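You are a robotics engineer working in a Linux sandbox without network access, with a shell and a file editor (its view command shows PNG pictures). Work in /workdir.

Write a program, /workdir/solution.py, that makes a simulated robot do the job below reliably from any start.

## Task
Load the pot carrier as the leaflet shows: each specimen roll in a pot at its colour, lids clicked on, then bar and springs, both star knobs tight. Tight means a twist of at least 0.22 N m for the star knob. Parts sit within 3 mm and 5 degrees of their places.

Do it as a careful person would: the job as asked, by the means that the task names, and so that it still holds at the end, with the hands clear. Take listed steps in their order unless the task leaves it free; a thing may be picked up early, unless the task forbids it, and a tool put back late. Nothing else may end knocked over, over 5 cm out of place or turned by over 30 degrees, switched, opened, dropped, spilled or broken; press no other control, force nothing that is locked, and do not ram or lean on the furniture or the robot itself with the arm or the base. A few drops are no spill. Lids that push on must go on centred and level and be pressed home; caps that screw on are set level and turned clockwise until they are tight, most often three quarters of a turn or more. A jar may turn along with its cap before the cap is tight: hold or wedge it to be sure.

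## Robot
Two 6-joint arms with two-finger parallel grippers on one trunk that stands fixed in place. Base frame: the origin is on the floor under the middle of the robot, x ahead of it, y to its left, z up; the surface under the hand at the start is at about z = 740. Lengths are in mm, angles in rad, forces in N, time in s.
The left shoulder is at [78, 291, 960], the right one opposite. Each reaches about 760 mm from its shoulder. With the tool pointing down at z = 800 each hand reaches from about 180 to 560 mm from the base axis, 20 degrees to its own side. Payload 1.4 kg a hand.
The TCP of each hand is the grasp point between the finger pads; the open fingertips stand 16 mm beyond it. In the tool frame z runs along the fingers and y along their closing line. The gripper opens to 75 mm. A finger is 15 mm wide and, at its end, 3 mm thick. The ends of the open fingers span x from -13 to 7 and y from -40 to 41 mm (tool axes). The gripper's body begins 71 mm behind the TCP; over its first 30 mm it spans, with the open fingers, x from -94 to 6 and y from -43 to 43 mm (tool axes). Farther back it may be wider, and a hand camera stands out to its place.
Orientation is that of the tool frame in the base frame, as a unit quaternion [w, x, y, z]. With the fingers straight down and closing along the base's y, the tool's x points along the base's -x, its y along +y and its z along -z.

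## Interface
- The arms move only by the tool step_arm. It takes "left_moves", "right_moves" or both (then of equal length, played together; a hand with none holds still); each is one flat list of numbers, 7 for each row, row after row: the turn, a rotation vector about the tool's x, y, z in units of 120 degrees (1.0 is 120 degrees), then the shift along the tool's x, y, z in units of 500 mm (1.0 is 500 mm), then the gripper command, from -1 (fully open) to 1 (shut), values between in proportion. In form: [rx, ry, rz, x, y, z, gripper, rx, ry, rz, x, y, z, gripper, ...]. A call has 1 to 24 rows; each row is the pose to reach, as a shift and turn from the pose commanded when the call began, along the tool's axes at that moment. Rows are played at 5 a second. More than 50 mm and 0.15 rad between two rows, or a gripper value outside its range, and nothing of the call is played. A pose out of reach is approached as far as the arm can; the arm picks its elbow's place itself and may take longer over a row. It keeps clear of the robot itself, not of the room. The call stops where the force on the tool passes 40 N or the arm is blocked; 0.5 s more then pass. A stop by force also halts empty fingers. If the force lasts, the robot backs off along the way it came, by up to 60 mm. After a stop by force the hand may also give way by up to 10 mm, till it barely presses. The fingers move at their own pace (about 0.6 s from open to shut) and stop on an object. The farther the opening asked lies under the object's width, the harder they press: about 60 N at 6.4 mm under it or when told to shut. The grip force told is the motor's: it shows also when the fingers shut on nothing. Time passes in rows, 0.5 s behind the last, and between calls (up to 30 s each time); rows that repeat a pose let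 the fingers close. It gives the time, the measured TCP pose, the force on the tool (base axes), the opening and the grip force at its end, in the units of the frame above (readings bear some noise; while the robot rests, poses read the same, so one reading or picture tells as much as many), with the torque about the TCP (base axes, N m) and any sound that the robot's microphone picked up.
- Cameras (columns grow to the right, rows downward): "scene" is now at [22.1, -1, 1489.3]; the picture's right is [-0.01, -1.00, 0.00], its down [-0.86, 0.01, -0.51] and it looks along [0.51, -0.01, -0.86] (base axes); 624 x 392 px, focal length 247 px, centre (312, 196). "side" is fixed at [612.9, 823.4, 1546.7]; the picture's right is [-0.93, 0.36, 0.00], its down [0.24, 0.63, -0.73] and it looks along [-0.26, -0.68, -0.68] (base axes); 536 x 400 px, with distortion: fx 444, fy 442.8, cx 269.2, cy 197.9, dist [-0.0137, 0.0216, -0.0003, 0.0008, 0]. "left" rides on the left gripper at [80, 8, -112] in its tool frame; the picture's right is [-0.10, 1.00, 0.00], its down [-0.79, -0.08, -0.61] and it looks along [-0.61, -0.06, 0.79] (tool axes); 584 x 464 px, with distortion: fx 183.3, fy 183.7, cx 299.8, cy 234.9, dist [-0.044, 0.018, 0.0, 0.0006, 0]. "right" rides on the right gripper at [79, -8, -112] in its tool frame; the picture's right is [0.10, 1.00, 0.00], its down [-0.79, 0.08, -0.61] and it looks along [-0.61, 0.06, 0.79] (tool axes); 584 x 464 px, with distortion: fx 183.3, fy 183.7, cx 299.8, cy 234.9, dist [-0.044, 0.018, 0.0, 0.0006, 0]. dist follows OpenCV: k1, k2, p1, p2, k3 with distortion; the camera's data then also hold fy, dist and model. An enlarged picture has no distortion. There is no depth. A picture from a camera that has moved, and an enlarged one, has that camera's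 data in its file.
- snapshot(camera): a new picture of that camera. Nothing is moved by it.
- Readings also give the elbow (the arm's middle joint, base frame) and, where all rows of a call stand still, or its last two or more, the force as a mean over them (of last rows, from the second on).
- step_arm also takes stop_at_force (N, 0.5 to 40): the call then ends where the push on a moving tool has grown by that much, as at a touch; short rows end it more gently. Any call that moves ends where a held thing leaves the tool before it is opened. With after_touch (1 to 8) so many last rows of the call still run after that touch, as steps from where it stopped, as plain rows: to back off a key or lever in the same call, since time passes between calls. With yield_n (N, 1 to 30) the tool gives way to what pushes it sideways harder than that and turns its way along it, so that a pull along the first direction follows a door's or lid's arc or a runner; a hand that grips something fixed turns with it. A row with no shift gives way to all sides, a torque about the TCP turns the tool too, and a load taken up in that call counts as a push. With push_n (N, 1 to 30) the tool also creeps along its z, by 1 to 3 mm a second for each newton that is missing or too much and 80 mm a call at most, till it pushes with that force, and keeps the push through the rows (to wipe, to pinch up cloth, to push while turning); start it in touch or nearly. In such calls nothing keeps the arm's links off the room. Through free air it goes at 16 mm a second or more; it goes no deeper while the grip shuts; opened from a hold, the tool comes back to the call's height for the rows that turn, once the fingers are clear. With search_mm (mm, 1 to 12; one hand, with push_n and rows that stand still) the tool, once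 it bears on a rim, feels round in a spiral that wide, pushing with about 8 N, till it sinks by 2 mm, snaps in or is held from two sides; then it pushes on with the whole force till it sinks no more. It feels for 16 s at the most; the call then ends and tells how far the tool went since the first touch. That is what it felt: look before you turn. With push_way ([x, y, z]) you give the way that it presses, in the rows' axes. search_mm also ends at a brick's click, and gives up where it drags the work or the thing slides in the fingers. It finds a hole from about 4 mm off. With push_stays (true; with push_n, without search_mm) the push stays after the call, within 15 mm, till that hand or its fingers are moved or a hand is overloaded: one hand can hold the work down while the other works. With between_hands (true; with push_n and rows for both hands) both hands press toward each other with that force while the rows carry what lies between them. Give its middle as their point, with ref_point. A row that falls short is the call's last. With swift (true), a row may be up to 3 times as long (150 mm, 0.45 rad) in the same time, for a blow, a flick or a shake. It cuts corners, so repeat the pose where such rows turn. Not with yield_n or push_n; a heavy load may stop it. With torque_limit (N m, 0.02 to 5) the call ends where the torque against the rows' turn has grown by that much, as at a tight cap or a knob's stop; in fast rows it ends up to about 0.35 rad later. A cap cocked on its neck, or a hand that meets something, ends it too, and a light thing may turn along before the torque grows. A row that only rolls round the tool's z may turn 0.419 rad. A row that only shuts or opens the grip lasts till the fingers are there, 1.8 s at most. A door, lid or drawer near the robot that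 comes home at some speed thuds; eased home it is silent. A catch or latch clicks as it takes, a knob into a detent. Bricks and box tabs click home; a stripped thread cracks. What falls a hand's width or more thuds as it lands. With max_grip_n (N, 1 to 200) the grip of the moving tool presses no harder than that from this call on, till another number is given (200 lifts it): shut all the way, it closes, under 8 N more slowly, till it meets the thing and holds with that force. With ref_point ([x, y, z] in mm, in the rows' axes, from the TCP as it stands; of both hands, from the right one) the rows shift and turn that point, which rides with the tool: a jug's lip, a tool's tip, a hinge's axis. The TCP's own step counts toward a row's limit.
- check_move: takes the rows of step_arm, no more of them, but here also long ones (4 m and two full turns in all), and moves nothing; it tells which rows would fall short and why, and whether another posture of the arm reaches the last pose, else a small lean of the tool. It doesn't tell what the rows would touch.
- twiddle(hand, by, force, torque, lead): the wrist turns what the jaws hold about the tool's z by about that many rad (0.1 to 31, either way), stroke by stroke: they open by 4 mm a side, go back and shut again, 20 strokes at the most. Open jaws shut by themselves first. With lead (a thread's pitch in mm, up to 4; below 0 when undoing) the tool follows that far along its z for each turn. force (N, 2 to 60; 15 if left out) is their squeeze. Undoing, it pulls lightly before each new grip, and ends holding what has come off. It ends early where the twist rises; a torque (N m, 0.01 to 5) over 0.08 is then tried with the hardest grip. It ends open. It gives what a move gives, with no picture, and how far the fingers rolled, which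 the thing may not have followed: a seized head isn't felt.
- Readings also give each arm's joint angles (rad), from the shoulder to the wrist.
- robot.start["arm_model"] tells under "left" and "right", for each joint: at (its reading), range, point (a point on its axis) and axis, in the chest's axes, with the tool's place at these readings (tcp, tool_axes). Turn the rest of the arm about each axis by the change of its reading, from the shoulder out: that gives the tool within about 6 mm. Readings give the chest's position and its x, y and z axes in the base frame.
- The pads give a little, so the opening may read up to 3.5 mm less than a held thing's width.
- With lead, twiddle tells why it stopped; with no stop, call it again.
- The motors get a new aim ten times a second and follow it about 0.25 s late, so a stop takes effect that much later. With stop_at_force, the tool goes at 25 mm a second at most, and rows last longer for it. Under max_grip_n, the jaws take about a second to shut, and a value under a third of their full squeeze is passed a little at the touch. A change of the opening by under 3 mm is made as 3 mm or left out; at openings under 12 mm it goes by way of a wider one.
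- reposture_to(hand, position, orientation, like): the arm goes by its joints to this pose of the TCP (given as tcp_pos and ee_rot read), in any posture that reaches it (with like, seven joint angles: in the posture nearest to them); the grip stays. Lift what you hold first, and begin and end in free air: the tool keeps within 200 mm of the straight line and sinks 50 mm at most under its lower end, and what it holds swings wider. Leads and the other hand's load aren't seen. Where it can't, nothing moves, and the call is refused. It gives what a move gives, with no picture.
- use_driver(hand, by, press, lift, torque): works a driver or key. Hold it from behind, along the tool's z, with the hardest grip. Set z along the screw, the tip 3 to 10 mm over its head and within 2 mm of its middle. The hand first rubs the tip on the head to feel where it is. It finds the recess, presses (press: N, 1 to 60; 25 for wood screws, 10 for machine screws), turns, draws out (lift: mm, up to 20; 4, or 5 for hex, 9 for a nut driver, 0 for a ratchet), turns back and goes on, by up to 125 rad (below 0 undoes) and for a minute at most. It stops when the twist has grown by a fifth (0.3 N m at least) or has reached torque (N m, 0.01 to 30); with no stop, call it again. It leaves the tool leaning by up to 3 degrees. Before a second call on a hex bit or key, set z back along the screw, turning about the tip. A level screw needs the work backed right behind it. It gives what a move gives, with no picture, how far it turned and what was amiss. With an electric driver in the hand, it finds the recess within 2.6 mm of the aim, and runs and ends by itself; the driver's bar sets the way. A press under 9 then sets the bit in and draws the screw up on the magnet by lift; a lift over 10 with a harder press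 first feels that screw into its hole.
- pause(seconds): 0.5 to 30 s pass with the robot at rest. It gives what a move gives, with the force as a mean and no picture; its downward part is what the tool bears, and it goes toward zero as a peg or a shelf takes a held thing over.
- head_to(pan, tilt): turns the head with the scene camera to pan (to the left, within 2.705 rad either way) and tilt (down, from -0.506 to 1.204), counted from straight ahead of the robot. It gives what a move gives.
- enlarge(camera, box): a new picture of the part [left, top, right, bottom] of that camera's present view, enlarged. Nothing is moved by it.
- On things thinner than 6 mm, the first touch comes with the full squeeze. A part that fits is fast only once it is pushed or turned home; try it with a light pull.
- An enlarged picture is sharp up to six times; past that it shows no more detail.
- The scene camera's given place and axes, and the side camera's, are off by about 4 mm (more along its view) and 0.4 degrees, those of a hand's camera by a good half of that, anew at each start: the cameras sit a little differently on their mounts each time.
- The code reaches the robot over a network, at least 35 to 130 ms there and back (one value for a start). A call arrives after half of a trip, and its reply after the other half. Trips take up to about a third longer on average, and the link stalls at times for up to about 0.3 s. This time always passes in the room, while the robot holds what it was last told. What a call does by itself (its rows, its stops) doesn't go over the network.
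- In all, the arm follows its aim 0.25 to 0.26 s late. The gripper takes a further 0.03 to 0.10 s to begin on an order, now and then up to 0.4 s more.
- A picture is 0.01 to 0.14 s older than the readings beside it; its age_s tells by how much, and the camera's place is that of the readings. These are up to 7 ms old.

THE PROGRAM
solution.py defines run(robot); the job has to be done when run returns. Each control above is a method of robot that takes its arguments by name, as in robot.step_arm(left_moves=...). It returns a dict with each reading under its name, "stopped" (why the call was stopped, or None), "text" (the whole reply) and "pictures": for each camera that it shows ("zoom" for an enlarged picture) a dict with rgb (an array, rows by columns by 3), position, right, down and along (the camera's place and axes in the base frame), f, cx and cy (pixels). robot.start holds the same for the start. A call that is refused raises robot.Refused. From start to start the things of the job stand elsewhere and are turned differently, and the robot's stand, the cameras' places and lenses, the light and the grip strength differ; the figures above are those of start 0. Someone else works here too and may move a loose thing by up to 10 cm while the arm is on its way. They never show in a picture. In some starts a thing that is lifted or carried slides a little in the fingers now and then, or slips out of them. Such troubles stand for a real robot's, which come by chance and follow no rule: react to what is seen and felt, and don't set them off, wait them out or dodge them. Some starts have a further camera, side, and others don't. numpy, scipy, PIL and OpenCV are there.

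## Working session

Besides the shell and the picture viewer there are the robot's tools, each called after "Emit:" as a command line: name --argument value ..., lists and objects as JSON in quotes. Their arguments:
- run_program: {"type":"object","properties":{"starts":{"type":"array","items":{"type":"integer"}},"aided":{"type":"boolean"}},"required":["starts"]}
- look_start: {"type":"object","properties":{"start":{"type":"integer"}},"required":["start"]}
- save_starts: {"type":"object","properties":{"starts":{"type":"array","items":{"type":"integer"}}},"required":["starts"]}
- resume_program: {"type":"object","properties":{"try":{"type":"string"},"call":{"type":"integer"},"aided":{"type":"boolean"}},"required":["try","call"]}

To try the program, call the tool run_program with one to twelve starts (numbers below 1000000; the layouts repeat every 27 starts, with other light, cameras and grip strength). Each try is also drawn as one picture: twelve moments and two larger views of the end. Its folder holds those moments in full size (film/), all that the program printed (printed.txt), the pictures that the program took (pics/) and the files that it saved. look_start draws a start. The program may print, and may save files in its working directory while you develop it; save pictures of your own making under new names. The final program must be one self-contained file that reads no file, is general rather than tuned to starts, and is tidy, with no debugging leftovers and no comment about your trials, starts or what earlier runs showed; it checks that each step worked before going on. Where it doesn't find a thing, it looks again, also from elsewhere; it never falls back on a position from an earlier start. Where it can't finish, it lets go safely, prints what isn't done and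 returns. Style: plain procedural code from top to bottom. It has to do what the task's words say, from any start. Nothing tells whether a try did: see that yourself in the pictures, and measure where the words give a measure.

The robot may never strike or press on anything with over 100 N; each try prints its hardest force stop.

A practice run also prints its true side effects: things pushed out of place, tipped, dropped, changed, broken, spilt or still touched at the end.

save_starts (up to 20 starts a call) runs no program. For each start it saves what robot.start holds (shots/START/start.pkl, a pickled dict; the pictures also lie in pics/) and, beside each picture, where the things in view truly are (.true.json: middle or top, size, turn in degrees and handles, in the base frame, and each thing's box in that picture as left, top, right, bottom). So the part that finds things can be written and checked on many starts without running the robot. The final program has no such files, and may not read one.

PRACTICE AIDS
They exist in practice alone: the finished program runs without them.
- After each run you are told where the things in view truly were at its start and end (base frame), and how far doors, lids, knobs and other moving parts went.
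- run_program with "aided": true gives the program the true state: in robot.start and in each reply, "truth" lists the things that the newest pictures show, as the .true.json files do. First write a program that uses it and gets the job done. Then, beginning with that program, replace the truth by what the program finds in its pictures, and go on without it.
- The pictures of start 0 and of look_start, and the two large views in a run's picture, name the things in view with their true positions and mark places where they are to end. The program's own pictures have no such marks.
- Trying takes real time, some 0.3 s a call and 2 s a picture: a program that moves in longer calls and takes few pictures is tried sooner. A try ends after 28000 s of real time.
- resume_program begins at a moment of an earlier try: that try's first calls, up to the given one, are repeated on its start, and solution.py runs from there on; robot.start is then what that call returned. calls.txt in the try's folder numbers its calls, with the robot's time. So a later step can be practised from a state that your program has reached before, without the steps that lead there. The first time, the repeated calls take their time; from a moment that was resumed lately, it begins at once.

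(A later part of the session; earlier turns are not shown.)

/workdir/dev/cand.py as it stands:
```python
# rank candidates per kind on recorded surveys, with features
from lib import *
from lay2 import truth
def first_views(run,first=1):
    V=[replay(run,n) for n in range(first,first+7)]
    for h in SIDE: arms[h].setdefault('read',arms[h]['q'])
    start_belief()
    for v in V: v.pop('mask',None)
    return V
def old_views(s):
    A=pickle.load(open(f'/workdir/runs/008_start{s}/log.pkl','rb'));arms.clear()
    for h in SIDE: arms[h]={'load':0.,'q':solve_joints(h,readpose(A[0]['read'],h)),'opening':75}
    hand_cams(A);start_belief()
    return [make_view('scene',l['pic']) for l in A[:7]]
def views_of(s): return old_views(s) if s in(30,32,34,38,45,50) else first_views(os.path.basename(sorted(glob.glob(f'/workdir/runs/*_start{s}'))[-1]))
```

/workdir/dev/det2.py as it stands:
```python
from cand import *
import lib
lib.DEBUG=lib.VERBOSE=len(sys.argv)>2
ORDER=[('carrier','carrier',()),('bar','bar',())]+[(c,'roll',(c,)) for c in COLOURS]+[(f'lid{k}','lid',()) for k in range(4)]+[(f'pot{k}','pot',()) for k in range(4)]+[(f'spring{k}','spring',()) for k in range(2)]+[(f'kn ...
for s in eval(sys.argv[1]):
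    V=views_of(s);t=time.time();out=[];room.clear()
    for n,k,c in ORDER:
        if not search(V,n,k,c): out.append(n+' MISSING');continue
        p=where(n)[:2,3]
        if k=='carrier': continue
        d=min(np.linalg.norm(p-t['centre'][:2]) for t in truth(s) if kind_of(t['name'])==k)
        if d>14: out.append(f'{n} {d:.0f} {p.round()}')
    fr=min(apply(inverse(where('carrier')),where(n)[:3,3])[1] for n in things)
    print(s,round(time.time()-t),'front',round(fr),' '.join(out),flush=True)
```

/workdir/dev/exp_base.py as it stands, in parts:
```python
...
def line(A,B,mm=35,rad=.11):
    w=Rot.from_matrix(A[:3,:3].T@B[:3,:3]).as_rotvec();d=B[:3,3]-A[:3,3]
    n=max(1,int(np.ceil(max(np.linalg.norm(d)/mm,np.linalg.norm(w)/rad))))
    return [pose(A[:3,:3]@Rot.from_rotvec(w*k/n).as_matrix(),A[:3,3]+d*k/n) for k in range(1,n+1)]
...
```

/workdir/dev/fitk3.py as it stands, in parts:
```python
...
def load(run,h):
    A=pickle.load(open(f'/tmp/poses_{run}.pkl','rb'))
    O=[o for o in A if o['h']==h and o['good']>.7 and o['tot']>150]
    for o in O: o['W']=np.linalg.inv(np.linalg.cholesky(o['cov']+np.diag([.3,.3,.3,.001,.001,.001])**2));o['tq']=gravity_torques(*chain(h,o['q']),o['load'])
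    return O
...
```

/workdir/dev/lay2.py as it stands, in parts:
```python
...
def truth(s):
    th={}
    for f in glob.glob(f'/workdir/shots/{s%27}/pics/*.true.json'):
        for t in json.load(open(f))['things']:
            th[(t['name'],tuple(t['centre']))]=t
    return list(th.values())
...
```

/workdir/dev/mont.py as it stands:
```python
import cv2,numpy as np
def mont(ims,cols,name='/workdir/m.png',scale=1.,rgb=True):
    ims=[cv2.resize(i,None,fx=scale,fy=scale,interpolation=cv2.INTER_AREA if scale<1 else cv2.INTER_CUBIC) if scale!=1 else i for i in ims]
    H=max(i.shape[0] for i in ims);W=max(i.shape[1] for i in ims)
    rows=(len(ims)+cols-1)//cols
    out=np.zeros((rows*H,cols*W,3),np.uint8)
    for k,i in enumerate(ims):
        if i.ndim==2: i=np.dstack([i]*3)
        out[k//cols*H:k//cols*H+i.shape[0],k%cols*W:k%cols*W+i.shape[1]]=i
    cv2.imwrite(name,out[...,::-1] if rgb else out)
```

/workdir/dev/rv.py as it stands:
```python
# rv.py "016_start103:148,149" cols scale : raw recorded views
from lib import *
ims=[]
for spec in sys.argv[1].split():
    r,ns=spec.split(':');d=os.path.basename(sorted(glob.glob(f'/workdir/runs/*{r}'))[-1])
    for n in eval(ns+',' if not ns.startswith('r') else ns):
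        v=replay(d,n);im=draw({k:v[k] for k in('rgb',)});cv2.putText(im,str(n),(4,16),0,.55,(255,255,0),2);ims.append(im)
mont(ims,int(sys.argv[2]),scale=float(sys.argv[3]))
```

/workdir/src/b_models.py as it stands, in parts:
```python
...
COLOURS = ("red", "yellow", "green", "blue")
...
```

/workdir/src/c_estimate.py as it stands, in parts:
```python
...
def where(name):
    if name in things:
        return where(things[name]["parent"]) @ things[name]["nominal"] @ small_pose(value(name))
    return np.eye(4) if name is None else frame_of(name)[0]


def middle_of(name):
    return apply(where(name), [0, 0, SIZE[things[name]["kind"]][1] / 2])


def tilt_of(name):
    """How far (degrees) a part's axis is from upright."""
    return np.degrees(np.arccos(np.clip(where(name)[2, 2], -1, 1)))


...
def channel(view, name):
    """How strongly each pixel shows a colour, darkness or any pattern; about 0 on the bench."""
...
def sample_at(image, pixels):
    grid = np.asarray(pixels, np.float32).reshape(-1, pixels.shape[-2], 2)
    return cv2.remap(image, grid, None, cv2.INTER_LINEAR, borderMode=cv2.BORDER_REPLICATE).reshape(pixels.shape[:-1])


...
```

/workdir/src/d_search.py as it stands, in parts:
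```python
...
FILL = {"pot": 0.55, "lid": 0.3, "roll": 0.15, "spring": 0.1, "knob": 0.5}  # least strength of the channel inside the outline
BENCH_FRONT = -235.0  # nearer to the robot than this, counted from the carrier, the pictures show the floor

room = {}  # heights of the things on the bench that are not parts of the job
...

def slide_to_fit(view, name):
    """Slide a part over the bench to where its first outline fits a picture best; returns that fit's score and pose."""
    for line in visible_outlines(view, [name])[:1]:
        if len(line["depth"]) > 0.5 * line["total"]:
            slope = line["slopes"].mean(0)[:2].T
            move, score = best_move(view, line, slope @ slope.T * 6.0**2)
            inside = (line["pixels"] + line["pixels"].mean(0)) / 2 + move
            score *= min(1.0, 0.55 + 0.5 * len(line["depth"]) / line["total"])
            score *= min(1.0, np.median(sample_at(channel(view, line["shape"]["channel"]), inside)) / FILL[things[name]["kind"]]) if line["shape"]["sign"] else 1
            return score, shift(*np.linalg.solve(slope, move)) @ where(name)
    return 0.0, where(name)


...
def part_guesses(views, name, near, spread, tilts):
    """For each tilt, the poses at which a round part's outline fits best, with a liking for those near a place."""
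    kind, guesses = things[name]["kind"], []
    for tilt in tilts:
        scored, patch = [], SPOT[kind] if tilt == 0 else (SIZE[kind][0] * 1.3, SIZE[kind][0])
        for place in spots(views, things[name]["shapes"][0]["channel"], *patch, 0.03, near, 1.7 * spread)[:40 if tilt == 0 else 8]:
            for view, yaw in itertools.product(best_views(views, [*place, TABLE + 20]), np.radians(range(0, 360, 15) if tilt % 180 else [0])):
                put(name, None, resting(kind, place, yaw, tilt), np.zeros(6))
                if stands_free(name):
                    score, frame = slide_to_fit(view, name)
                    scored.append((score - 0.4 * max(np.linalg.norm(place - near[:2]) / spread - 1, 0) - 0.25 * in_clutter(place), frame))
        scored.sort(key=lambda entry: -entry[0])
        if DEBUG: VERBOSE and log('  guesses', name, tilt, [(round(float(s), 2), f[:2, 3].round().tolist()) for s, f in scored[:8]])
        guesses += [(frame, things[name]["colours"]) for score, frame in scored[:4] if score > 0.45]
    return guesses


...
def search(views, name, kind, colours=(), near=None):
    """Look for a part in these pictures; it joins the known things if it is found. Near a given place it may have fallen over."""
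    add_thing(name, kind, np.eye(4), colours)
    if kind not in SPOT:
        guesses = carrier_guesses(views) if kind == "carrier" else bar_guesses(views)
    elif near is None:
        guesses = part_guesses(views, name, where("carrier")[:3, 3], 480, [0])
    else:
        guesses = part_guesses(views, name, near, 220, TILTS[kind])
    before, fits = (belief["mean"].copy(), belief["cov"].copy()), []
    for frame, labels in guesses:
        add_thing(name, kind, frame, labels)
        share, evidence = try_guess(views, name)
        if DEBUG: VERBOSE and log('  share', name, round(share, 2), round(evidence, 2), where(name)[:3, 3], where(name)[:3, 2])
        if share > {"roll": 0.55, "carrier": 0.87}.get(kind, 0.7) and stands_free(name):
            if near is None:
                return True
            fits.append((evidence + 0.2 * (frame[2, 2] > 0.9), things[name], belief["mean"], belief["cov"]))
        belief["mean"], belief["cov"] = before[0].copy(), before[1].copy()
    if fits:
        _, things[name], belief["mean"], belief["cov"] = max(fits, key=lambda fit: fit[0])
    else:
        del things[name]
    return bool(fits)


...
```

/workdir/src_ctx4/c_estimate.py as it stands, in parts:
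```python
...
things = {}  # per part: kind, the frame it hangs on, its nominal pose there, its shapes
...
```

```bash
cd /workdir && ls -la /tmp/*.pkl dev/*.pkl *.pkl 2>/dev/null; python3 - <<'E'
import pickle,glob,numpy as np
rows=[]
for f in glob.glob('/tmp/f*.pkl')+glob.glob('/workdir/dev/*.pkl'):
    try:
        r=pickle.load(open(f,'rb'))
        if isinstance(r,list) and len(r[0])==10: rows+=r; print(f,len(r))
    except Exception as e: pass
for k in ('rollg','rollb','rollr','rolly'):
    print(k)
    for r in rows:
        if r[0]==k and (r[4]>.5) and (k=='rollg' or not r[2]): print('  ',r[1],r[2],np.round(r[3:],2))
E
```

```text
-rw-r--r-- 1 agent agent    5521 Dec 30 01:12 /tmp/F.pkl
-rw-r--r-- 1 agent agent  112647 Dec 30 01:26 /tmp/fa.pkl
-rw-r--r-- 1 agent agent   90358 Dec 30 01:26 /tmp/fb.pkl
-rw-r--r-- 1 agent agent  158281 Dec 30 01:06 /tmp/poses_016_start100.pkl
-rw-r--r-- 1 agent agent   34441 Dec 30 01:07 /tmp/poses_016_start102.pkl
-rw-r--r-- 1 agent agent   76003 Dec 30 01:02 /tmp/poses_016_start103.pkl
-rw-r--r-- 1 agent agent  145583 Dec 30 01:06 /tmp/poses_016_start106.pkl
-rw-r--r-- 1 agent agent  141082 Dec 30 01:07 /tmp/poses_016_start107.pkl
-rw-r--r-- 1 agent agent  122087 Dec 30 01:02 /tmp/poses_016_start108.pkl
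-rw-r--r-- 1 agent agent  171836 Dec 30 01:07 /tmp/poses_016_start109.pkl
-rw-r--r-- 1 agent agent   11869 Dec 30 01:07 /tmp/poses_016_start110.pkl
-rw-r--r-- 1 agent agent 9135377 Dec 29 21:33 dev/clutter30.pkl
-rw-r--r-- 1 agent agent  276687 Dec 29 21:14 dev/geo2.pkl
/tmp/fa.pkl 816
/tmp/fb.pkl 655
rollg
   100 False [7.8000e-01 6.9000e-01 3.2000e-01 6.2000e-01 4.2000e-01 5.4461e+02
 4.7500e+00]
   100 False [7.5000e-01 6.1000e-01 2.4000e-01 4.1000e-01 8.1000e-01 5.7292e+02
 2.9130e+01]
   100 True [   0.73    0.8     1.      0.8     0.93 -104.1  -201.34]
   101 True [   0.78    0.73    1.      0.65    1.03  -62.07 -205.94]
   101 False [7.3000e-01 6.1000e-01 5.0000e-01 4.1000e-01 5.7000e-01 5.6813e+02
 2.9060e+01]
   101 False [7.0000e-01 7.5000e-01 1.6000e-01 6.9000e-01 3.5000e-01 5.4339e+02
 4.6100e+00]
   102 True [   0.8     0.81    0.98    0.83    0.86 -248.87 -115.59]
   102 False [7.2000e-01 6.2000e-01 1.4000e-01 5.6000e-01 3.8000e-01 5.4238e+02
 1.0100e+00]
   102 False [4.4000e-01 5.3000e-01 5.5000e-01 4.0000e-01 9.0000e-01 5.7185e+02
 2.7350e+01]
   103 True [   0.56    0.7     1.      0.89    1.01 -249.32 -187.07]
   104 True [   0.6     0.67    1.      0.81    0.87 -219.96  -29.31]
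   106 False [7.6000e-01 6.8000e-01 2.4000e-01 5.6000e-01 3.9000e-01 5.4555e+02
 7.4000e+00]
   106 False [6.6000e-01 6.0000e-01 5.1000e-01 4.0000e-01 8.6000e-01 5.6526e+02
 2.4800e+01]
   106 True [   0.59    0.7     0.89    0.81    0.88 -151.04   58.2 ]
   107 True [   0.74    0.72    0.55    0.64    0.96 -116.64  -67.98]
   107 False [5.1000e-01 6.5000e-01 5.0000e-01 6.4000e-01 9.3000e-01 5.7907e+02
 2.8480e+01]
   108 False [7.7000e-01 6.8000e-01 2.5000e-01 5.7000e-01 3.9000e-01 5.4498e+02
 5.9700e+00]
   108 True [   0.71    0.76    1.      0.72    0.98 -135.58 -191.75]
   108 False [5.5000e-01 5.0000e-01 5.7000e-01 2.3000e-01 9.2000e-01 5.7345e+02
 3.1700e+01]
   109 True [   0.76    0.77    0.8     0.73    1.02 -130.52 -157.23]
   109 False [7.3000e-01 6.4000e-01 2.2000e-01 5.5000e-01 3.3000e-01 5.4254e+02
 6.7800e+00]
   109 False [3.7000e-01 5.0000e-01 6.0000e-01 2.6000e-01 9.2000e-01 5.7137e+02
 3.3920e+01]
   110 False [6.300e-01 7.200e-01 4.400e-01 2.600e-01 4.600e-01 5.625e+02 1.618e+01]
   110 False [6.0000e-01 7.3000e-01 3.2000e-01 3.3000e-01 4.1000e-01 5.4558e+02
 3.2500e+00]
   111 True [   0.74    0.94    1.      1.08    0.81 -180.63 -216.42]
   111 False [7.2000e-01 6.3000e-01 3.5000e-01 4.6000e-01 9.5000e-01 5.8208e+02
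 3.2180e+01]
   111 False [6.6000e-01 5.3000e-01 3.2000e-01 2.5000e-01 3.5000e-01 5.4647e+02
 3.6900e+00]
   30 True [   0.75    0.83    1.      0.86    0.89 -180.74 -215.48]
   30 False [7.3000e-01 6.1000e-01 3.4000e-01 4.7000e-01 9.7000e-01 5.8353e+02
 3.2120e+01]
   30 False [4.0000e-01 5.1000e-01 3.0000e-01 2.8000e-01 4.0000e-01 5.4316e+02
 3.6000e-01]
   32 False [7.0000e-01 7.2000e-01 1.8000e-01 6.3000e-01 3.6000e-01 5.4532e+02
 6.5800e+00]
   32 True [   0.69    0.82    1.      0.99    1.02 -225.96  -57.11]
   32 False [6.9000e-01 5.9000e-01 5.6000e-01 3.8000e-01 9.1000e-01 5.7526e+02
 3.5620e+01]
   34 False [5.6000e-01 6.7000e-01 1.0000e-01 7.8000e-01 4.2000e-01 5.4164e+02
 3.1600e+00]
   38 True [   0.74    0.78    1.      0.75    1.    -72.7  -188.91]
   38 False [7.1000e-01 6.1000e-01 3.0000e-01 4.2000e-01 9.6000e-01 5.8416e+02
 3.2210e+01]
   45 True [   0.84    0.97    0.92    1.7     0.82 -237.41 -130.65]
   45 False [7.1000e-01 7.4000e-01 2.7000e-01 6.9000e-01 3.7000e-01 5.4559e+02
 5.1200e+00]
   45 False [7.0000e-01 6.1000e-01 2.7000e-01 4.3000e-01 9.2000e-01 5.8496e+02
 3.9050e+01]
   50 False [6.1000e-01 7.1000e-01 3.1000e-01 8.9000e-01 3.9000e-01 5.4643e+02
 6.0700e+00]
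   50 True [   0.52    0.62    1.      0.61    0.98 -219.51  -28.37]
rollb
   101 False [7.4000e-01 6.6000e-01 6.3000e-01 5.2000e-01 5.1000e-01 7.7962e+02
 2.5460e+01]
   102 False [ 4.6000e-01  5.2000e-01  3.3000e-01  2.4000e-01  2.2000e-01  5.2884e+02
 -4.9380e+01]
   102 False [4.300e-01 6.200e-01 4.800e-01 6.600e-01 5.100e-01 7.778e+02 2.067e+01]
   104 False [ 4.8000e-01  5.2000e-01  1.9000e-01  2.3000e-01  2.3000e-01  5.2386e+02
 -5.5740e+01]
   106 False [7.2000e-01 6.6000e-01 6.5000e-01 4.6000e-01 5.1000e-01 7.7108e+02
 1.8860e+01]
   106 False [6.0000e-01 5.4000e-01 5.8000e-01 2.2000e-01 1.0000e+00 7.8963e+02
 3.0010e+01]
   106 False [ 5.2000e-01  5.8000e-01  2.7000e-01  3.5000e-01  2.7000e-01  5.2712e+02
 -5.0000e+01]
   108 False [ 4.6000e-01  5.3000e-01  1.0000e-01  1.8000e-01  5.5000e-01  6.3296e+02
 -1.0340e+02]
   108 False [ 4.5000e-01  6.7000e-01  0.0000e+00  1.8000e-01  4.2000e-01  7.4424e+02
 -3.8000e-01]
   109 False [5.5000e-01 5.7000e-01 2.8000e-01 2.4000e-01 4.9000e-01 7.7319e+02
 2.5670e+01]
   111 False [ 3.8000e-01  5.1000e-01  2.2000e-01  2.8000e-01  2.1000e-01  5.2587e+02
 -5.3900e+01]
   32 False [6.700e-01 5.600e-01 4.300e-01 3.200e-01 4.400e-01 7.534e+02 7.260e+00]
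   38 False [ 3.9000e-01  5.5000e-01  2.3000e-01  4.6000e-01  2.6000e-01  5.2805e+02
 -5.2920e+01]
rollr
   100 False [8.1000e-01 7.4000e-01 3.3000e-01 6.8000e-01 6.6000e-01 6.0883e+02
 9.2000e-01]
   100 False [7.7000e-01 6.4000e-01 4.9000e-01 4.9000e-01 1.1100e+00 7.2323e+02
 3.3570e+01]
   100 False [7.2000e-01 6.5000e-01 3.4000e-01 5.0000e-01 1.1600e+00 6.4761e+02
 3.0650e+01]
   101 False [7.2000e-01 6.1000e-01 3.1000e-01 4.3000e-01 1.1600e+00 7.1787e+02
 3.2170e+01]
   101 False [ 6.9000e-01  7.1000e-01  3.7000e-01  6.2000e-01  6.1000e-01  6.0727e+02
 -4.1000e-01]
   101 False [6.6000e-01 5.3000e-01 3.0000e-01 2.6000e-01 1.3000e+00 6.4617e+02
 3.2350e+01]
   101 False [   0.5     0.66    0.9     0.52    1.16 -490.76 -155.78]
   101 False [ 4.6000e-01  5.1000e-01  6.1000e-01  2.3000e-01  9.7000e-01 -5.9754e+02
  5.4700e+01]
   102 False [7.8000e-01 7.1000e-01 3.9000e-01 8.2000e-01 6.4000e-01 6.1207e+02
 1.5100e+00]
   102 False [6.0000e-01 6.3000e-01 3.0000e-01 6.8000e-01 7.8000e-01 6.3678e+02
 2.1320e+01]
   102 False [ 5.2000e-01  5.7000e-01  1.1000e-01  3.5000e-01  7.0000e-01  6.1705e+02
 -7.6120e+01]
   102 False [4.9000e-01 6.0000e-01 4.9000e-01 5.9000e-01 1.1200e+00 7.2147e+02
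 3.0300e+01]
   103 False [ 7.6000e-01  5.1000e-01  7.0000e-02  2.6000e-01  6.4000e-01  6.1163e+02
 -5.9000e-01]
   103 False [4.8000e-01 5.9000e-01 4.7000e-01 5.4000e-01 1.1000e+00 7.2421e+02
 2.5510e+01]
   103 False [ 4.4000e-01  5.1000e-01  5.4000e-01  2.2000e-01  9.6000e-01 -5.9311e+02
  6.2450e+01]
   103 False [4.2000e-01 5.2000e-01 5.0000e-01 3.3000e-01 1.2200e+00 6.5211e+02
 2.4490e+01]
   106 False [7.3000e-01 6.5000e-01 4.1000e-01 5.0000e-01 6.8000e-01 6.0846e+02
 1.7200e+00]
   106 False [7.1000e-01 6.3000e-01 4.1000e-01 4.6000e-01 1.1400e+00 7.1293e+02
 2.7030e+01]
   106 False [   0.7     0.69    0.98    0.57    1.19 -394.08 -121.9 ]
   106 False [6.100e-01 5.700e-01 3.100e-01 3.400e-01 1.250e+00 6.385e+02 2.521e+01]
   106 False [ 5.7000e-01  6.0000e-01  1.3000e-01  4.1000e-01  8.9000e-01  6.2591e+02
 -6.7970e+01]
   107 False [8.4000e-01 5.7000e-01 4.3000e-01 3.9000e-01 1.1500e+00 7.2588e+02
 2.9410e+01]
   107 False [7.3000e-01 6.3000e-01 4.9000e-01 5.6000e-01 1.2700e+00 6.5409e+02
 2.9080e+01]
   107 False [   0.55    0.65    1.      0.51    1.19 -375.76  -96.93]
   108 False [7.4000e-01 7.4000e-01 3.2000e-01 3.4000e-01 9.8000e-01 7.1413e+02
 2.9460e+01]
   108 False [ 6.4000e-01  5.7000e-01  4.0000e-01  3.5000e-01  6.5000e-01  6.0429e+02
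 -2.2000e+00]
   108 False [6.2000e-01 5.3000e-01 2.4000e-01 2.4000e-01 1.3000e+00 6.4642e+02
 3.2000e+01]
   108 False [   0.56    0.69    0.91    0.58    1.2  -476.56 -188.75]
   109 False [7.2000e-01 5.9000e-01 3.5000e-01 4.2000e-01 1.1300e+00 7.1176e+02
 3.1270e+01]
   109 False [6.8000e-01 6.9000e-01 5.0000e-01 6.1000e-01 6.0000e-01 6.0482e+02
 5.7000e-01]
   109 False [ 5.2000e-01  6.2000e-01  2.8000e-01  4.5000e-01  7.1000e-01  6.1563e+02
 -7.1870e+01]
   110 False [ 3.9000e-01  6.5000e-01  9.1000e-01  5.1000e-01  1.1100e+00 -4.8940e+02
 -1.8259e+02]
   111 False [7.3000e-01 6.0000e-01 3.3000e-01 3.9000e-01 5.8000e-01 7.1595e+02
 2.5620e+01]
   111 False [7.2000e-01 5.6000e-01 3.6000e-01 3.3000e-01 5.8000e-01 6.1323e+02
 1.3600e+00]
   111 False [6.9000e-01 6.3000e-01 4.8000e-01 4.6000e-01 1.2900e+00 6.5808e+02
 3.3890e+01]
   111 False [   0.45    0.58    1.      0.42    1.17 -295.35 -219.14]
   30 False [7.1000e-01 6.4000e-01 5.0000e-01 5.3000e-01 1.0200e+00 6.5354e+02
 2.9690e+01]
   30 False [4.8000e-01 5.6000e-01 4.4000e-01 3.5000e-01 6.3000e-01 7.1646e+02
 2.4680e+01]
   32 False [7.4000e-01 6.2000e-01 3.6000e-01 4.4000e-01 1.1300e+00 7.2457e+02
 3.8380e+01]
   32 False [7.0000e-01 7.0000e-01 3.6000e-01 6.1000e-01 6.1000e-01 6.1053e+02
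 3.1100e+00]
   32 False [6.7000e-01 5.7000e-01 2.7000e-01 3.5000e-01 1.2300e+00 6.5093e+02
 3.6780e+01]
   32 False [   0.54    0.69    0.79    0.58    1.14 -479.21  -72.85]
   38 False [7.6000e-01 5.2000e-01 2.2000e-01 2.4000e-01 5.0000e-01 6.8714e+02
 3.1000e+00]
   38 False [7.4000e-01 6.8000e-01 4.8000e-01 5.6000e-01 1.2300e+00 6.5427e+02
 2.9910e+01]
   38 False [   0.61    0.8     0.93    0.79    1.1  -464.55  -58.89]
   38 False [4.9000e-01 5.8000e-01 3.8000e-01 3.6000e-01 6.1000e-01 7.1807e+02
 2.5600e+01]
   38 False [ 3.6000e-01  5.2000e-01  4.6000e-01  2.8000e-01  9.8000e-01 -6.7858e+02
  6.2160e+01]
   45 False [7.5000e-01 7.2000e-01 3.7000e-01 6.4000e-01 6.3000e-01 6.0887e+02
 6.8000e-01]
   45 False [6.9000e-01 6.3000e-01 2.7000e-01 4.6000e-01 1.2300e+00 6.5853e+02
 3.8890e+01]
   45 False [   0.65    0.7     0.95    0.61    1.11 -326.19 -160.88]
   45 False [ 4.4000e-01  5.2000e-01  3.0000e-02  2.5000e-01  7.7000e-01  6.1475e+02
 -7.5570e+01]
rolly
   100 False [8.1000e-01 6.0000e-01 3.6000e-01 4.0000e-01 6.6000e-01 6.1468e+02
 6.3800e+00]
   100 False [8.1000e-01 7.0000e-01 5.0000e-01 5.9000e-01 1.1500e+00 6.4543e+02
 3.0350e+01]
   100 False [ 4.500e-01  5.900e-01  5.000e-02  4.700e-01  7.700e-01  6.556e+02
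 -5.052e+01]
   101 False [ 7.7000e-01  5.5000e-01  1.9000e-01  3.0000e-01  7.4000e-01  6.1291e+02
 -7.9040e+01]
   101 False [7.2000e-01 6.4000e-01 5.9000e-01 4.7000e-01 1.2500e+00 6.4198e+02
 3.0660e+01]
   101 False [ 7.1000e-01  6.1000e-01  0.0000e+00  4.2000e-01  1.3700e+00  6.4471e+02
 -5.5670e+01]
   101 False [6.5000e-01 5.5000e-01 4.8000e-01 3.0000e-01 6.1000e-01 6.1121e+02
 3.9700e+00]
   102 False [ 7.8000e-01  5.5000e-01  2.8000e-01  3.0000e-01  7.1000e-01  6.1184e+02
 -8.3250e+01]
   102 False [ 6.7000e-01  5.3000e-01  1.7000e-01  2.6000e-01  1.2600e+00  6.4383e+02
 -6.0560e+01]
   102 False [5.0000e-01 5.6000e-01 3.9000e-01 4.9000e-01 1.1900e+00 6.4278e+02
 2.6160e+01]
   103 False [ 8.2000e-01  5.3000e-01  1.6000e-01  2.5000e-01  1.2700e+00  6.4713e+02
 -6.4380e+01]
   103 False [4.6000e-01 5.8000e-01 4.3000e-01 5.0000e-01 1.1000e+00 6.5494e+02
 2.7940e+01]
   104 False [ 7.700e-01  5.500e-01  8.000e-02  2.900e-01  7.300e-01  6.139e+02
 -8.062e+01]
   106 False [ 7.2000e-01  5.5000e-01  1.3000e-01  3.1000e-01  1.3000e+00  6.3603e+02
 -6.3140e+01]
   106 False [6.6000e-01 6.3000e-01 3.3000e-01 4.6000e-01 1.2400e+00 6.3753e+02
 2.4910e+01]
   107 False [8.1000e-01 5.9000e-01 5.1000e-01 4.7000e-01 1.2500e+00 6.4962e+02
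 2.8160e+01]
   107 False [ 5.0000e-01  5.8000e-01  5.0000e-02  5.1000e-01  9.1000e-01  6.5715e+02
 -5.5660e+01]
   108 False [6.6000e-01 5.2000e-01 5.2000e-01 2.4000e-01 1.2700e+00 6.4334e+02
 3.0680e+01]
   108 False [6.1000e-01 5.3000e-01 6.0000e-01 2.6000e-01 6.6000e-01 6.0827e+02
 1.7500e+00]
   109 False [ 8.0000e-01  5.8000e-01  3.1000e-01  3.6000e-01  7.2000e-01  6.0734e+02
 -8.0900e+01]
   109 False [7.0000e-01 5.6000e-01 6.0000e-01 3.7000e-01 1.2600e+00 6.3907e+02
 3.1230e+01]
   109 False [6.9000e-01 5.9000e-01 5.4000e-01 4.1000e-01 6.0000e-01 6.1088e+02
 6.4600e+00]
   109 False [ 6.6000e-01  5.9000e-01  7.0000e-02  3.7000e-01  1.3700e+00  6.4142e+02
 -5.4660e+01]
   111 False [7.8000e-01 6.0000e-01 5.0000e-01 4.0000e-01 1.2900e+00 6.5351e+02
 3.2400e+01]
   111 False [ 7.2000e-01  5.7000e-01  6.0000e-02  3.9000e-01  1.2600e+00  6.6021e+02
 -5.1900e+01]
   30 False [8.1000e-01 5.9000e-01 4.6000e-01 4.3000e-01 9.8000e-01 6.5114e+02
 2.9530e+01]
   30 False [ 4.3000e-01  5.0000e-01  1.8000e-01  3.1000e-01  1.0800e+00  6.6163e+02
 -5.2090e+01]
   32 False [8.0000e-01 7.2000e-01 3.9000e-01 6.5000e-01 7.9000e-01 6.4238e+02
 3.1440e+01]
   32 False [ 7.0000e-01  5.7000e-01  9.0000e-02  3.5000e-01  1.3200e+00  6.5247e+02
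 -4.9100e+01]
   32 False [6.2000e-01 5.4000e-01 3.4000e-01 2.8000e-01 6.2000e-01 6.1171e+02
 4.4700e+00]
   32 False [5.0000e-01 6.5000e-01 3.4000e-01 5.0000e-01 1.2400e+00 6.5024e+02
 3.7560e+01]
   32 False [ 3.5000e-01  6.1000e-01  3.5000e-01  5.0000e-01  7.2000e-01  6.0571e+02
 -8.4550e+01]
   38 False [8.1000e-01 5.8000e-01 4.8000e-01 3.6000e-01 1.2200e+00 6.5265e+02
 3.0320e+01]
   38 False [ 4.7000e-01  5.7000e-01  1.7000e-01  4.6000e-01  1.2400e+00  6.5878e+02
 -5.4020e+01]
   45 False [ 8.3000e-01  5.7000e-01  1.0000e-01  3.5000e-01  7.6000e-01  6.0923e+02
 -8.2170e+01]
   45 False [8.2000e-01 6.6000e-01 3.5000e-01 5.2000e-01 1.2200e+00 6.5486e+02
 3.7420e+01]
   45 False [ 7.3000e-01  6.3000e-01  5.0000e-02  4.5000e-01  1.2000e+00  6.6127e+02
 -4.6690e+01]
   45 False [7.1000e-01 6.5000e-01 3.0000e-01 4.9000e-01 6.4000e-01 6.1742e+02
 7.7400e+00]
   50 False [ 7.8000e-01  6.4000e-01  5.0000e-02  4.8000e-01  7.3000e-01  6.1117e+02
 -8.0690e+01]
```

```bash
cd /workdir && python3 - <<'E'
import re
p='src/d_search.py';s=open(p).read()
s=s.replace('''BENCH_FRONT = -235.0''','''PROOF = {"carrier": 0.87, "bar": 0.7, "pot": 0.8, "lid": 0.75, "roll": 0.55, "spring": 0.9, "knob": 0.89}  # least share of it found
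BENCH_FRONT = -235.0''')
s=s.replace('''            score *= min(1.0, np.median(sample_at(channel(view, line["shape"]["channel"]), inside)) / FILL[things[name]["kind"]]) if line["shape"]["sign"] else 1
''','''            if line["shape"]["sign"]:
                score *= min(1.0, np.median(sample_at(channel(view, line["shape"]["channel"]), inside)) / FILL[things[name]["kind"]])
            if things[name]["kind"] == "roll":
                outside = line["pixels"] + move + line["normals"] * (3 + 6 * view["focal"][0] / line["depth"].mean())
                score -= 0.5 * np.mean(sample_at(channel(view, "busy"), outside) > 0.22)
                score *= colour_at(view, inside)[1] in things[name]["colours"]
''')
s=s.replace('''def slide_to_fit(view, name):''','''def colour_at(view, pixels):
    """The strength and the name of the colour that shows most at these pixels."""
    return max((np.percentile(sample_at(channel(view, colour), pixels), 70), colour) for colour in COLOURS)


def slide_to_fit(view, name):''')
s=s.replace('''share > {"roll": 0.55, "carrier": 0.87}.get(kind, 0.7) and''','''share > PROOF[kind] * (1 if frame[2, 2] > 0.9 else 0.75) and''')
s=s.replace("if score > 0.45]","if score > (0.44 if tilt == 0 else 0.25)]")
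open(p,'w').write(s)
E
cd dev && (python3 det2.py "[100,101,102,103,104,106,107,108,109]" > /tmp/a.txt 2>&1 & python3 det2.py "[110,111,30,32,34,38,45,50]" > /tmp/b.txt 2>&1; wait); cat /tmp/a.txt /tmp/b.txt
```

```text
100 16 front -201 knob0 144 [ 369. -490.]
101 18 front -206 knob1 184 [ 358. -448.]
102 16 front -225 knob0 71 [ 348. -341.]
103 14 front -220 knob0 195 [ 317. -472.]
104 16 front -172 red MISSING yellow MISSING blue MISSING pot2 MISSING pot3 MISSING knob1 129 [640.   0.]
106 8 front -199 knob0 223 [ 321. -385.]
107 12 front -225 knob0 96 [ 394. -429.]
108 17 front -192 knob1 215 [ 510. -432.]
109 5 front -200 knob1 108 [ 391. -319.]
110 15 front -220 green MISSING knob0 153 [ 308. -275.]
111 18 front -224 knob0 64 [ 420. -460.]
30 16 front -225 knob1 66 [ 414. -463.]
32 15 front -230 knob0 184 [ 429. -525.]
34 16 front -207 red MISSING yellow MISSING green MISSING blue MISSING pot0 MISSING pot1 MISSING pot2 MISSING pot3 MISSING knob0 169 [609. 144.]
38 8 front -207 knob0 216 [ 444. -474.]
45 12 front -212 knob1 123 [ 444. -536.]
50 16 front -172 red MISSING yellow MISSING blue MISSING pot2 MISSING pot3 MISSING knob0 124 [634.   5.]
```

```bash
cd /workdir && grep -h -E "MISHAP|found .*\[.*\[" runs/016_start*/log.txt | cut -c1-130 | awk '!s[$0]++' | head -60; cd dev; python3 rv.py "016_start110:35,36,38,39 016_start102:84,85,87,88" 4 0.7
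```

```text
MISHAP the fingers did not get round the lid 1 699.7 {'call': 346, 'pic': 155}
MISHAP the fingers did not get round the lid 1 738.8 {'call': 355, 'pic': 168}
MISHAP the fingers did not get round the lid 1 778.2 {'call': 364, 'pic': 181}
MISHAP the fingers did not get round the lid 1 817.7 {'call': 373, 'pic': 194}
MISHAP the knob 1 is not on its post 1446.9 {'call': 744, 'pic': 327}
MISHAP cannot find: red roll 43.9 {'call': 4, 'pic': 35}
MISHAP cannot find: red roll 62.9 {'call': 4, 'pic': 70}
MISHAP cannot find: red roll 81.3 {'call': 4, 'pic': 105}
MISHAP cannot find: red roll 99.8 {'call': 4, 'pic': 140}
MISHAP cannot find: red roll 118.9 {'call': 4, 'pic': 175}
MISHAP the left arm was stopped on its way 210.0 {'call': 102, 'pic': 53}
MISHAP the left arm was stopped on its way 321.6 {'call': 157, 'pic': 82}
  found pot 3 [504.69 363.13] [698.32 433.15 740.  ]
MISHAP the pot 3 is not where it was 356.9 {'call': 163, 'pic': 98}
MISHAP the pot 3 is not where it was 389.4 {'call': 169, 'pic': 107}
MISHAP the pot 3 is not where it was 420.4 {'call': 175, 'pic': 116}
MISHAP the pot 3 is not where it was 451.1 {'call': 181, 'pic': 125}
MISHAP the lid 1 is not where it was 687.6 {'call': 365, 'pic': 149}
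MISHAP the lid 2 is not where it was 780.0 {'call': 411, 'pic': 174}
MISHAP the lid 2 is not where it was 810.0 {'call': 417, 'pic': 183}
MISHAP the lid 2 is not where it was 840.6 {'call': 423, 'pic': 192}
MISHAP the lid 2 is not where it was 871.4 {'call': 429, 'pic': 201}
MISHAP the fingers did not get round the lid 2 907.6 {'call': 438, 'pic': 214}
MISHAP cannot find: red roll, yellow roll, blue roll 52.5 {'call': 5, 'pic': 35}
MISHAP cannot find: red roll, yellow roll, blue roll 75.6 {'call': 5, 'pic': 70}
MISHAP cannot find: red roll, yellow roll, blue roll 98.6 {'call': 5, 'pic': 105}
MISHAP cannot find: red roll, yellow roll, blue roll 121.7 {'call': 5, 'pic': 140}
MISHAP cannot find: red roll, yellow roll, blue roll 145.1 {'call': 5, 'pic': 175}
MISHAP -1.0026666666666664 is not a number from -1 to 1 0.0 {'call': 0, 'pic': 0}
MISHAP the pot 4 is not where it was 75.7 {'call': 14, 'pic': 17}
MISHAP the fingers did not get round the lid 3 585.1 {'call': 284, 'pic': 139}
MISHAP the fingers did not get round the lid 3 631.8 {'call': 295, 'pic': 154}
MISHAP the fingers did not get round the lid 3 678.2 {'call': 305, 'pic': 169}
MISHAP the fingers did not get round the lid 3 725.5 {'call': 316, 'pic': 184}
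MISHAP the fingers did not get round the lid 1 954.0 {'call': 432, 'pic': 221}
MISHAP the fingers did not get round the lid 2 995.7 {'call': 442, 'pic': 234}
MISHAP the fingers did not get round the lid 4 1178.1 {'call': 549, 'pic': 275}
MISHAP the fingers did not get round the lid 4 1218.6 {'call': 559, 'pic': 288}
MISHAP the left arm was stopped on its way 140.8 {'call': 50, 'pic': 33}
  found pot 3 [624.54 375.07] [608.37 382.78 740.  ]
MISHAP cannot find: pot 4 174.3 {'call': 53, 'pic': 68}
MISHAP cannot find: pot 4 196.5 {'call': 53, 'pic': 103}
MISHAP cannot find: pot 4 218.4 {'call': 53, 'pic': 138}
MISHAP cannot find: pot 4 240.5 {'call': 53, 'pic': 173}
MISHAP the pot 4 is not where it was 63.6 {'call': 11, 'pic': 19}
MISHAP the pot 4 is not where it was 101.4 {'call': 18, 'pic': 30}
MISHAP the pot 4 is not where it was 138.7 {'call': 25, 'pic': 41}
MISHAP the pot 4 is not where it was 176.6 {'call': 32, 'pic': 52}
MISHAP the pot 4 is not where it was 214.6 {'call': 39, 'pic': 63}
```

View /workdir/m.png

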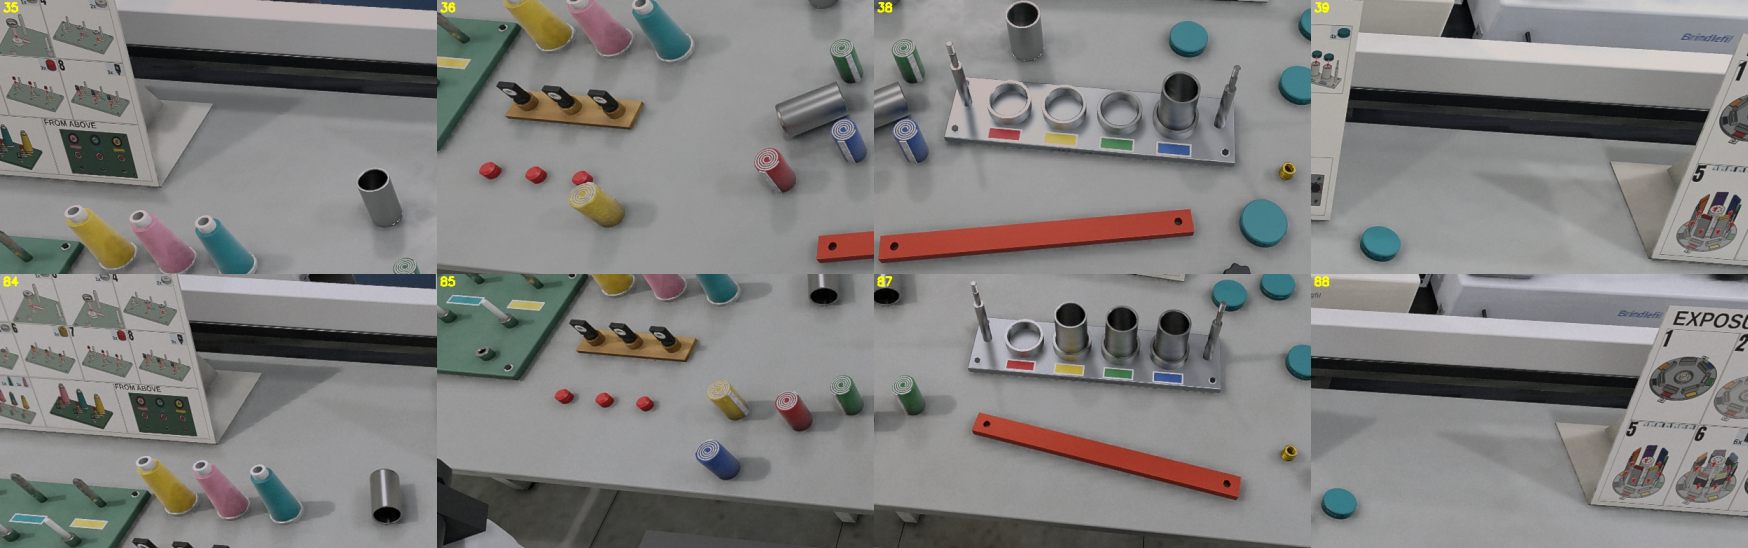

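```bash
cd /workdir/dev && python3 det2.py "[110]" v | grep -A3 "guesses green" | cut -c1-250; python3 -c "
from lay2 import *
print([(t['name'],t['centre']) for t in truth(110) if 'green' in t['name'] or 'pot' in t['name'] and 'lid' not in t['name']])"
cat > lying.py <<'E'
from cand import *
import lib
for run,first,near in (('016_start110',34,(608,383)),('016_start102',83,(698,433))):
    V=first_views(run,first);room.clear()
    for n,k,c in [('carrier','carrier',()),('bar','bar',())]+[(c,'roll',(c,)) for c in COLOURS]: print(n,search(V,n,k,c),end=' ')
    lib.DEBUG=lib.VERBOSE=True;t=time.time()
    for k in range(2):
        if search(V,f'pot{k}','pot',(),np.array([*near,740.])): print('=>',middle_of(f'pot{k}'),tilt_of(f'pot{k}'),where(f'pot{k}')[:3,2],time.time()-t)
    lib.DEBUG=False
E
python3 lying.py | cut -c1-200
```

```text
  guesses green 0 [(0.29, [489.0, 296.0]), (0.23, [437.0, -491.0]), (0.22, [465.0, -522.0]), (0.15, [489.0, 295.0]), (-0.0, [371.0, 11.0]), (-0.0, [668.0, -99.0]), (-0.0, [668.0, -98.0]), (-0.0, [655.0, 115.0])]
  guesses blue 0 [(0.85, [376.0, 264.0]), (0.78, [376.0, 260.0]), (0.2, [311.0, -162.0]), (0.11, [505.0, -231.0]), (0.1, [567.0, -86.0]), (0.1, [609.0, -268.0]), (0.07, [400.0, -417.0]), (0.05, [339.0, -520.0])]
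  share blue 0.87 0.94 [375.74 263.73 740.  ] [0. 0. 1.]
  guesses lid0 0 [(1.0, [626.0, -267.0]), (1.0, [516.0, -231.0]), (1.0, [579.0, -80.0]), (1.0, [318.0, -171.0]), (0.99, [623.0, -265.0]), (0.99, [581.0, -79.0]), (0.96, [517.0, -230.0]), (0.37, [516.0, 559.0])]
[('small test pot', [504.0, 453.0, 780.0]), ('small test pot', [439.0, 380.0, 780.0]), ('small test pot', [607.0, 385.0, 780.0]), ('green specimen roll', [493.0, 300.0, 772.0]), ('small test pot', [551.0, 151.0, 780.0])]
carrier True bar True red True yellow True green True blue True   guesses pot0 0 [(1.0, [621.0, 375.0]), (0.96, [546.0, 148.0]), (0.96, [546.0, 148.0]), (0.78, [811.0, 270.0]), (0.77, [863.0, 283.0]),
  guesses pot0 90 [(0.62, [613.0, 372.0]), (0.59, [414.0, 276.0]), (0.59, [374.0, 345.0]), (0.5, [403.0, 273.0]), (0.5, [403.0, 353.0]), (0.5, [434.0, 291.0]), (0.5, [377.0, 348.0]), (0.49, [437.0, 29
  guesses pot0 180 [(0.68, [615.0, 371.0]), (0.57, [615.0, 372.0]), (0.52, [604.0, 165.0]), (0.44, [387.0, 315.0]), (0.41, [602.0, 164.0]), (0.36, [661.0, 399.0]), (0.28, [382.0, 319.0]), (0.24, [660.
  share pot0 1.0 2.93 [620.29 374.37 740.  ] [0. 0. 1.]
  share pot0 1.0 3.18 [546.56 148.59 740.  ] [0. 0. 1.]
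  share pot0 1.0 3.18 [546.56 148.59 740.  ] [0. 0. 1.]
  share pot0 0.57 0.14 [811.42 273.76 740.  ] [0. 0. 1.]
  share pot0 0.96 1.62 [602.63 363.58 763.  ] [0.84 0.54 0.  ]
  share pot0 0.6 0.4 [415.86 277.8  763.  ] [-0.52  0.85  0.  ]
  share pot0 0.61 0.41 [374.34 346.23 763.  ] [ 0.52 -0.85  0.  ]
  share pot0 0.59 0.38 [404.78 272.36 763.  ] [-0.02  1.    0.  ]
  share pot0 0.8 1.18 [616.66 372.12 820.  ] [ 0.  0. -1.]
  share pot0 0.8 1.18 [616.67 372.51 820.  ] [ 0.  0. -1.]
  share pot0 0.53 0.3 [607.94 165.51 820.  ] [ 0. -0. -1.]
  share pot0 0.39 -0.03 [384.45 315.82 820.  ] [ 0.  0. -1.]
=> [546.56 148.59 780.  ] 0.0 [0. 0. 1.] 1.2597084045410156
  guesses pot1 0 [(1.0, [621.0, 375.0]), (0.77, [811.0, 270.0]), (0.77, [863.0, 286.0]), (0.5, [635.0, 152.0]), (0.43, [811.0, 274.0]), (0.43, [860.0, 286.0]), (0.42, [650.0, 134.0]), (0.41, [805.0, 4
  guesses pot1 90 [(0.61, [613.0, 372.0]), (0.59, [414.0, 276.0]), (0.59, [374.0, 345.0]), (0.5, [403.0, 273.0]), (0.5, [403.0, 353.0]), (0.5, [434.0, 291.0]), (0.5, [377.0, 348.0]), (0.48, [352.0, 32
  guesses pot1 180 [(0.69, [615.0, 371.0]), (0.57, [615.0, 372.0]), (0.44, [387.0, 315.0]), (0.35, [661.0, 399.0]), (0.28, [382.0, 319.0]), (0.23, [662.0, 400.0]), (-0.01, [588.0, 159.0]), (-0.01, [58
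  share pot1 1.0 2.93 [620.15 374.14 740.  ] [0. 0. 1.]
  share pot1 0.58 0.16 [811.23 273.74 740.  ] [0. 0. 1.]
  share pot1 0.6 0.3 [860.19 285.49 740.  ] [0. 0. 1.]
  share pot1 0.37 -0.17 [635.18 148.93 740.  ] [0. 0. 1.]
  share pot1 0.93 1.55 [602.36 363.12 763.  ] [0.84 0.54 0.  ]
  share pot1 0.6 0.4 [415.84 277.67 763.  ] [-0.52  0.85  0.  ]
  share pot1 0.61 0.41 [374.25 346.07 763.  ] [ 0.52 -0.85  0.  ]
  share pot1 0.59 0.38 [404.79 272.18 763.  ] [-0.02  1.    0.  ]
  share pot1 0.8 1.18 [616.62 371.99 820.  ] [ 0. -0. -1.]
  share pot1 0.78 1.13 [616.66 372.36 820.  ] [ 0.  0. -1.]
  share pot1 0.39 -0.03 [384.33 315.75 820.  ] [ 0.  0. -1.]
  share pot1 0.32 -0.2 [651.64 393.39 820.  ] [ 0.  0. -1.]
=> [620.15 374.14 780.  ] 0.0 [0. 0. 1.] 2.5220627784729004
carrier True bar True red True yellow True green True blue True   guesses pot0 0 [(0.73, [511.0, 354.0]), (0.73, [511.0, 355.0]), (0.63, [850.0, 376.0]), (0.53, [657.0, 252.0]), (0.51, [631.0, 167.0])
  guesses pot0 90 [(0.91, [705.0, 207.0]), (0.91, [695.0, 175.0]), (0.8, [680.0, 178.0]), (0.8, [701.0, 209.0]), (0.77, [705.0, 173.0]), (0.77, [705.0, 253.0]), (0.75, [726.0, 209.0]), (0.75, [686.0, 
  guesses pot0 180 [(0.6, [726.0, 252.0]), (0.53, [700.0, 216.0]), (0.43, [718.0, 254.0]), (0.42, [712.0, 89.0]), (0.39, [575.0, 377.0]), (0.38, [709.0, 204.0]), (0.26, [713.0, 93.0]), (0.25, [565.0, 
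  share pot0 0.55 -0.62 [510.82 353.07 740.  ] [0. 0. 1.]
  share pot0 0.55 -0.63 [511.03 353.23 740.  ] [0. 0. 1.]
  share pot0 0.44 -0.49 [856.53 380.72 740.  ] [0. 0. 1.]
  share pot0 0.4 -0.08 [661.61 248.47 740.  ] [0. 0. 1.]
  share pot0 0.73 0.65 [707.37 207.01 763.  ] [0.27 0.96 0.  ]
  share pot0 0.72 0.63 [693.81 176.39 763.  ] [0.3  0.95 0.  ]
  share pot0 0.74 0.67 [678.9  178.15 763.  ] [0.52 0.85 0.  ]
  share pot0 0.68 0.56 [703.12 208.14 763.  ] [0.36 0.93 0.  ]
  share pot0 0.66 0.51 [725.98 252.4  820.  ] [ 0.  0. -1.]
  share pot0 0.52 0.24 [701.92 216.65 820.  ] [ 0. -0. -1.]
  share pot0 0.56 0.32 [717.41 253.37 820.  ] [ 0. -0. -1.]
  share pot0 0.67 0.53 [712.77  89.63 820.  ] [ 0.  0. -1.]
=> [699.86 212.22 763.  ] 90.0 [0.52 0.85 0.  ] 1.1202476024627686
  guesses pot1 0 [(0.73, [511.0, 354.0]), (0.73, [511.0, 355.0]), (0.64, [850.0, 376.0]), (0.54, [660.0, 252.0]), (0.52, [633.0, 167.0]), (0.48, [654.0, 727.0]), (0.48, [856.0, 382.0]), (0.46, [506.0,
  guesses pot1 90 [(0.65, [690.0, 38.0]), (0.64, [706.0, 37.0]), (0.64, [706.0, 117.0]), (0.54, [716.0, 38.0]), (0.54, [695.0, 115.0]), (0.52, [702.0, 35.0]), (0.52, [702.0, 115.0]), (0.46, [696.0, 10
  guesses pot1 180 [(0.43, [710.0, 89.0]), (0.38, [575.0, 377.0]), (0.25, [565.0, 383.0]), (0.24, [713.0, 93.0])]
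  share pot1 0.55 -0.67 [511.18 353.02 740.  ] [0. 0. 1.]
  share pot1 0.59 -0.48 [510.82 353.15 740.  ] [0. 0. 1.]
  share pot1 0.44 -0.53 [856.8  380.83 740.  ] [0. 0. 1.]
  share pot1 0.39 -0.19 [662.33 247.97 740.  ] [0. 0. 1.]
  share pot1 0.9 1.01 [697.02  33.4  763.  ] [0.1 1.  0. ]
  share pot1 0.9 1.01 [699.49  33.77 763.  ] [0.09 1.   0.  ]
  share pot1 0.9 0.99 [705.54 113.15 763.  ] [-0.09 -1.    0.  ]
  share pot1 0.9 1.01 [702.08  35.07 763.  ] [0.06 1.   0.  ]
  share pot1 0.72 0.64 [711.97  89.23 820.  ] [ 0.  0. -1.]
  share pot1 0.47 0.24 [576.71 378.88 820.  ] [ 0. -0. -1.]
=> [700.89  73.21 763.  ] 90.0 [0.1 1.  0. ] 2.102017641067505
```

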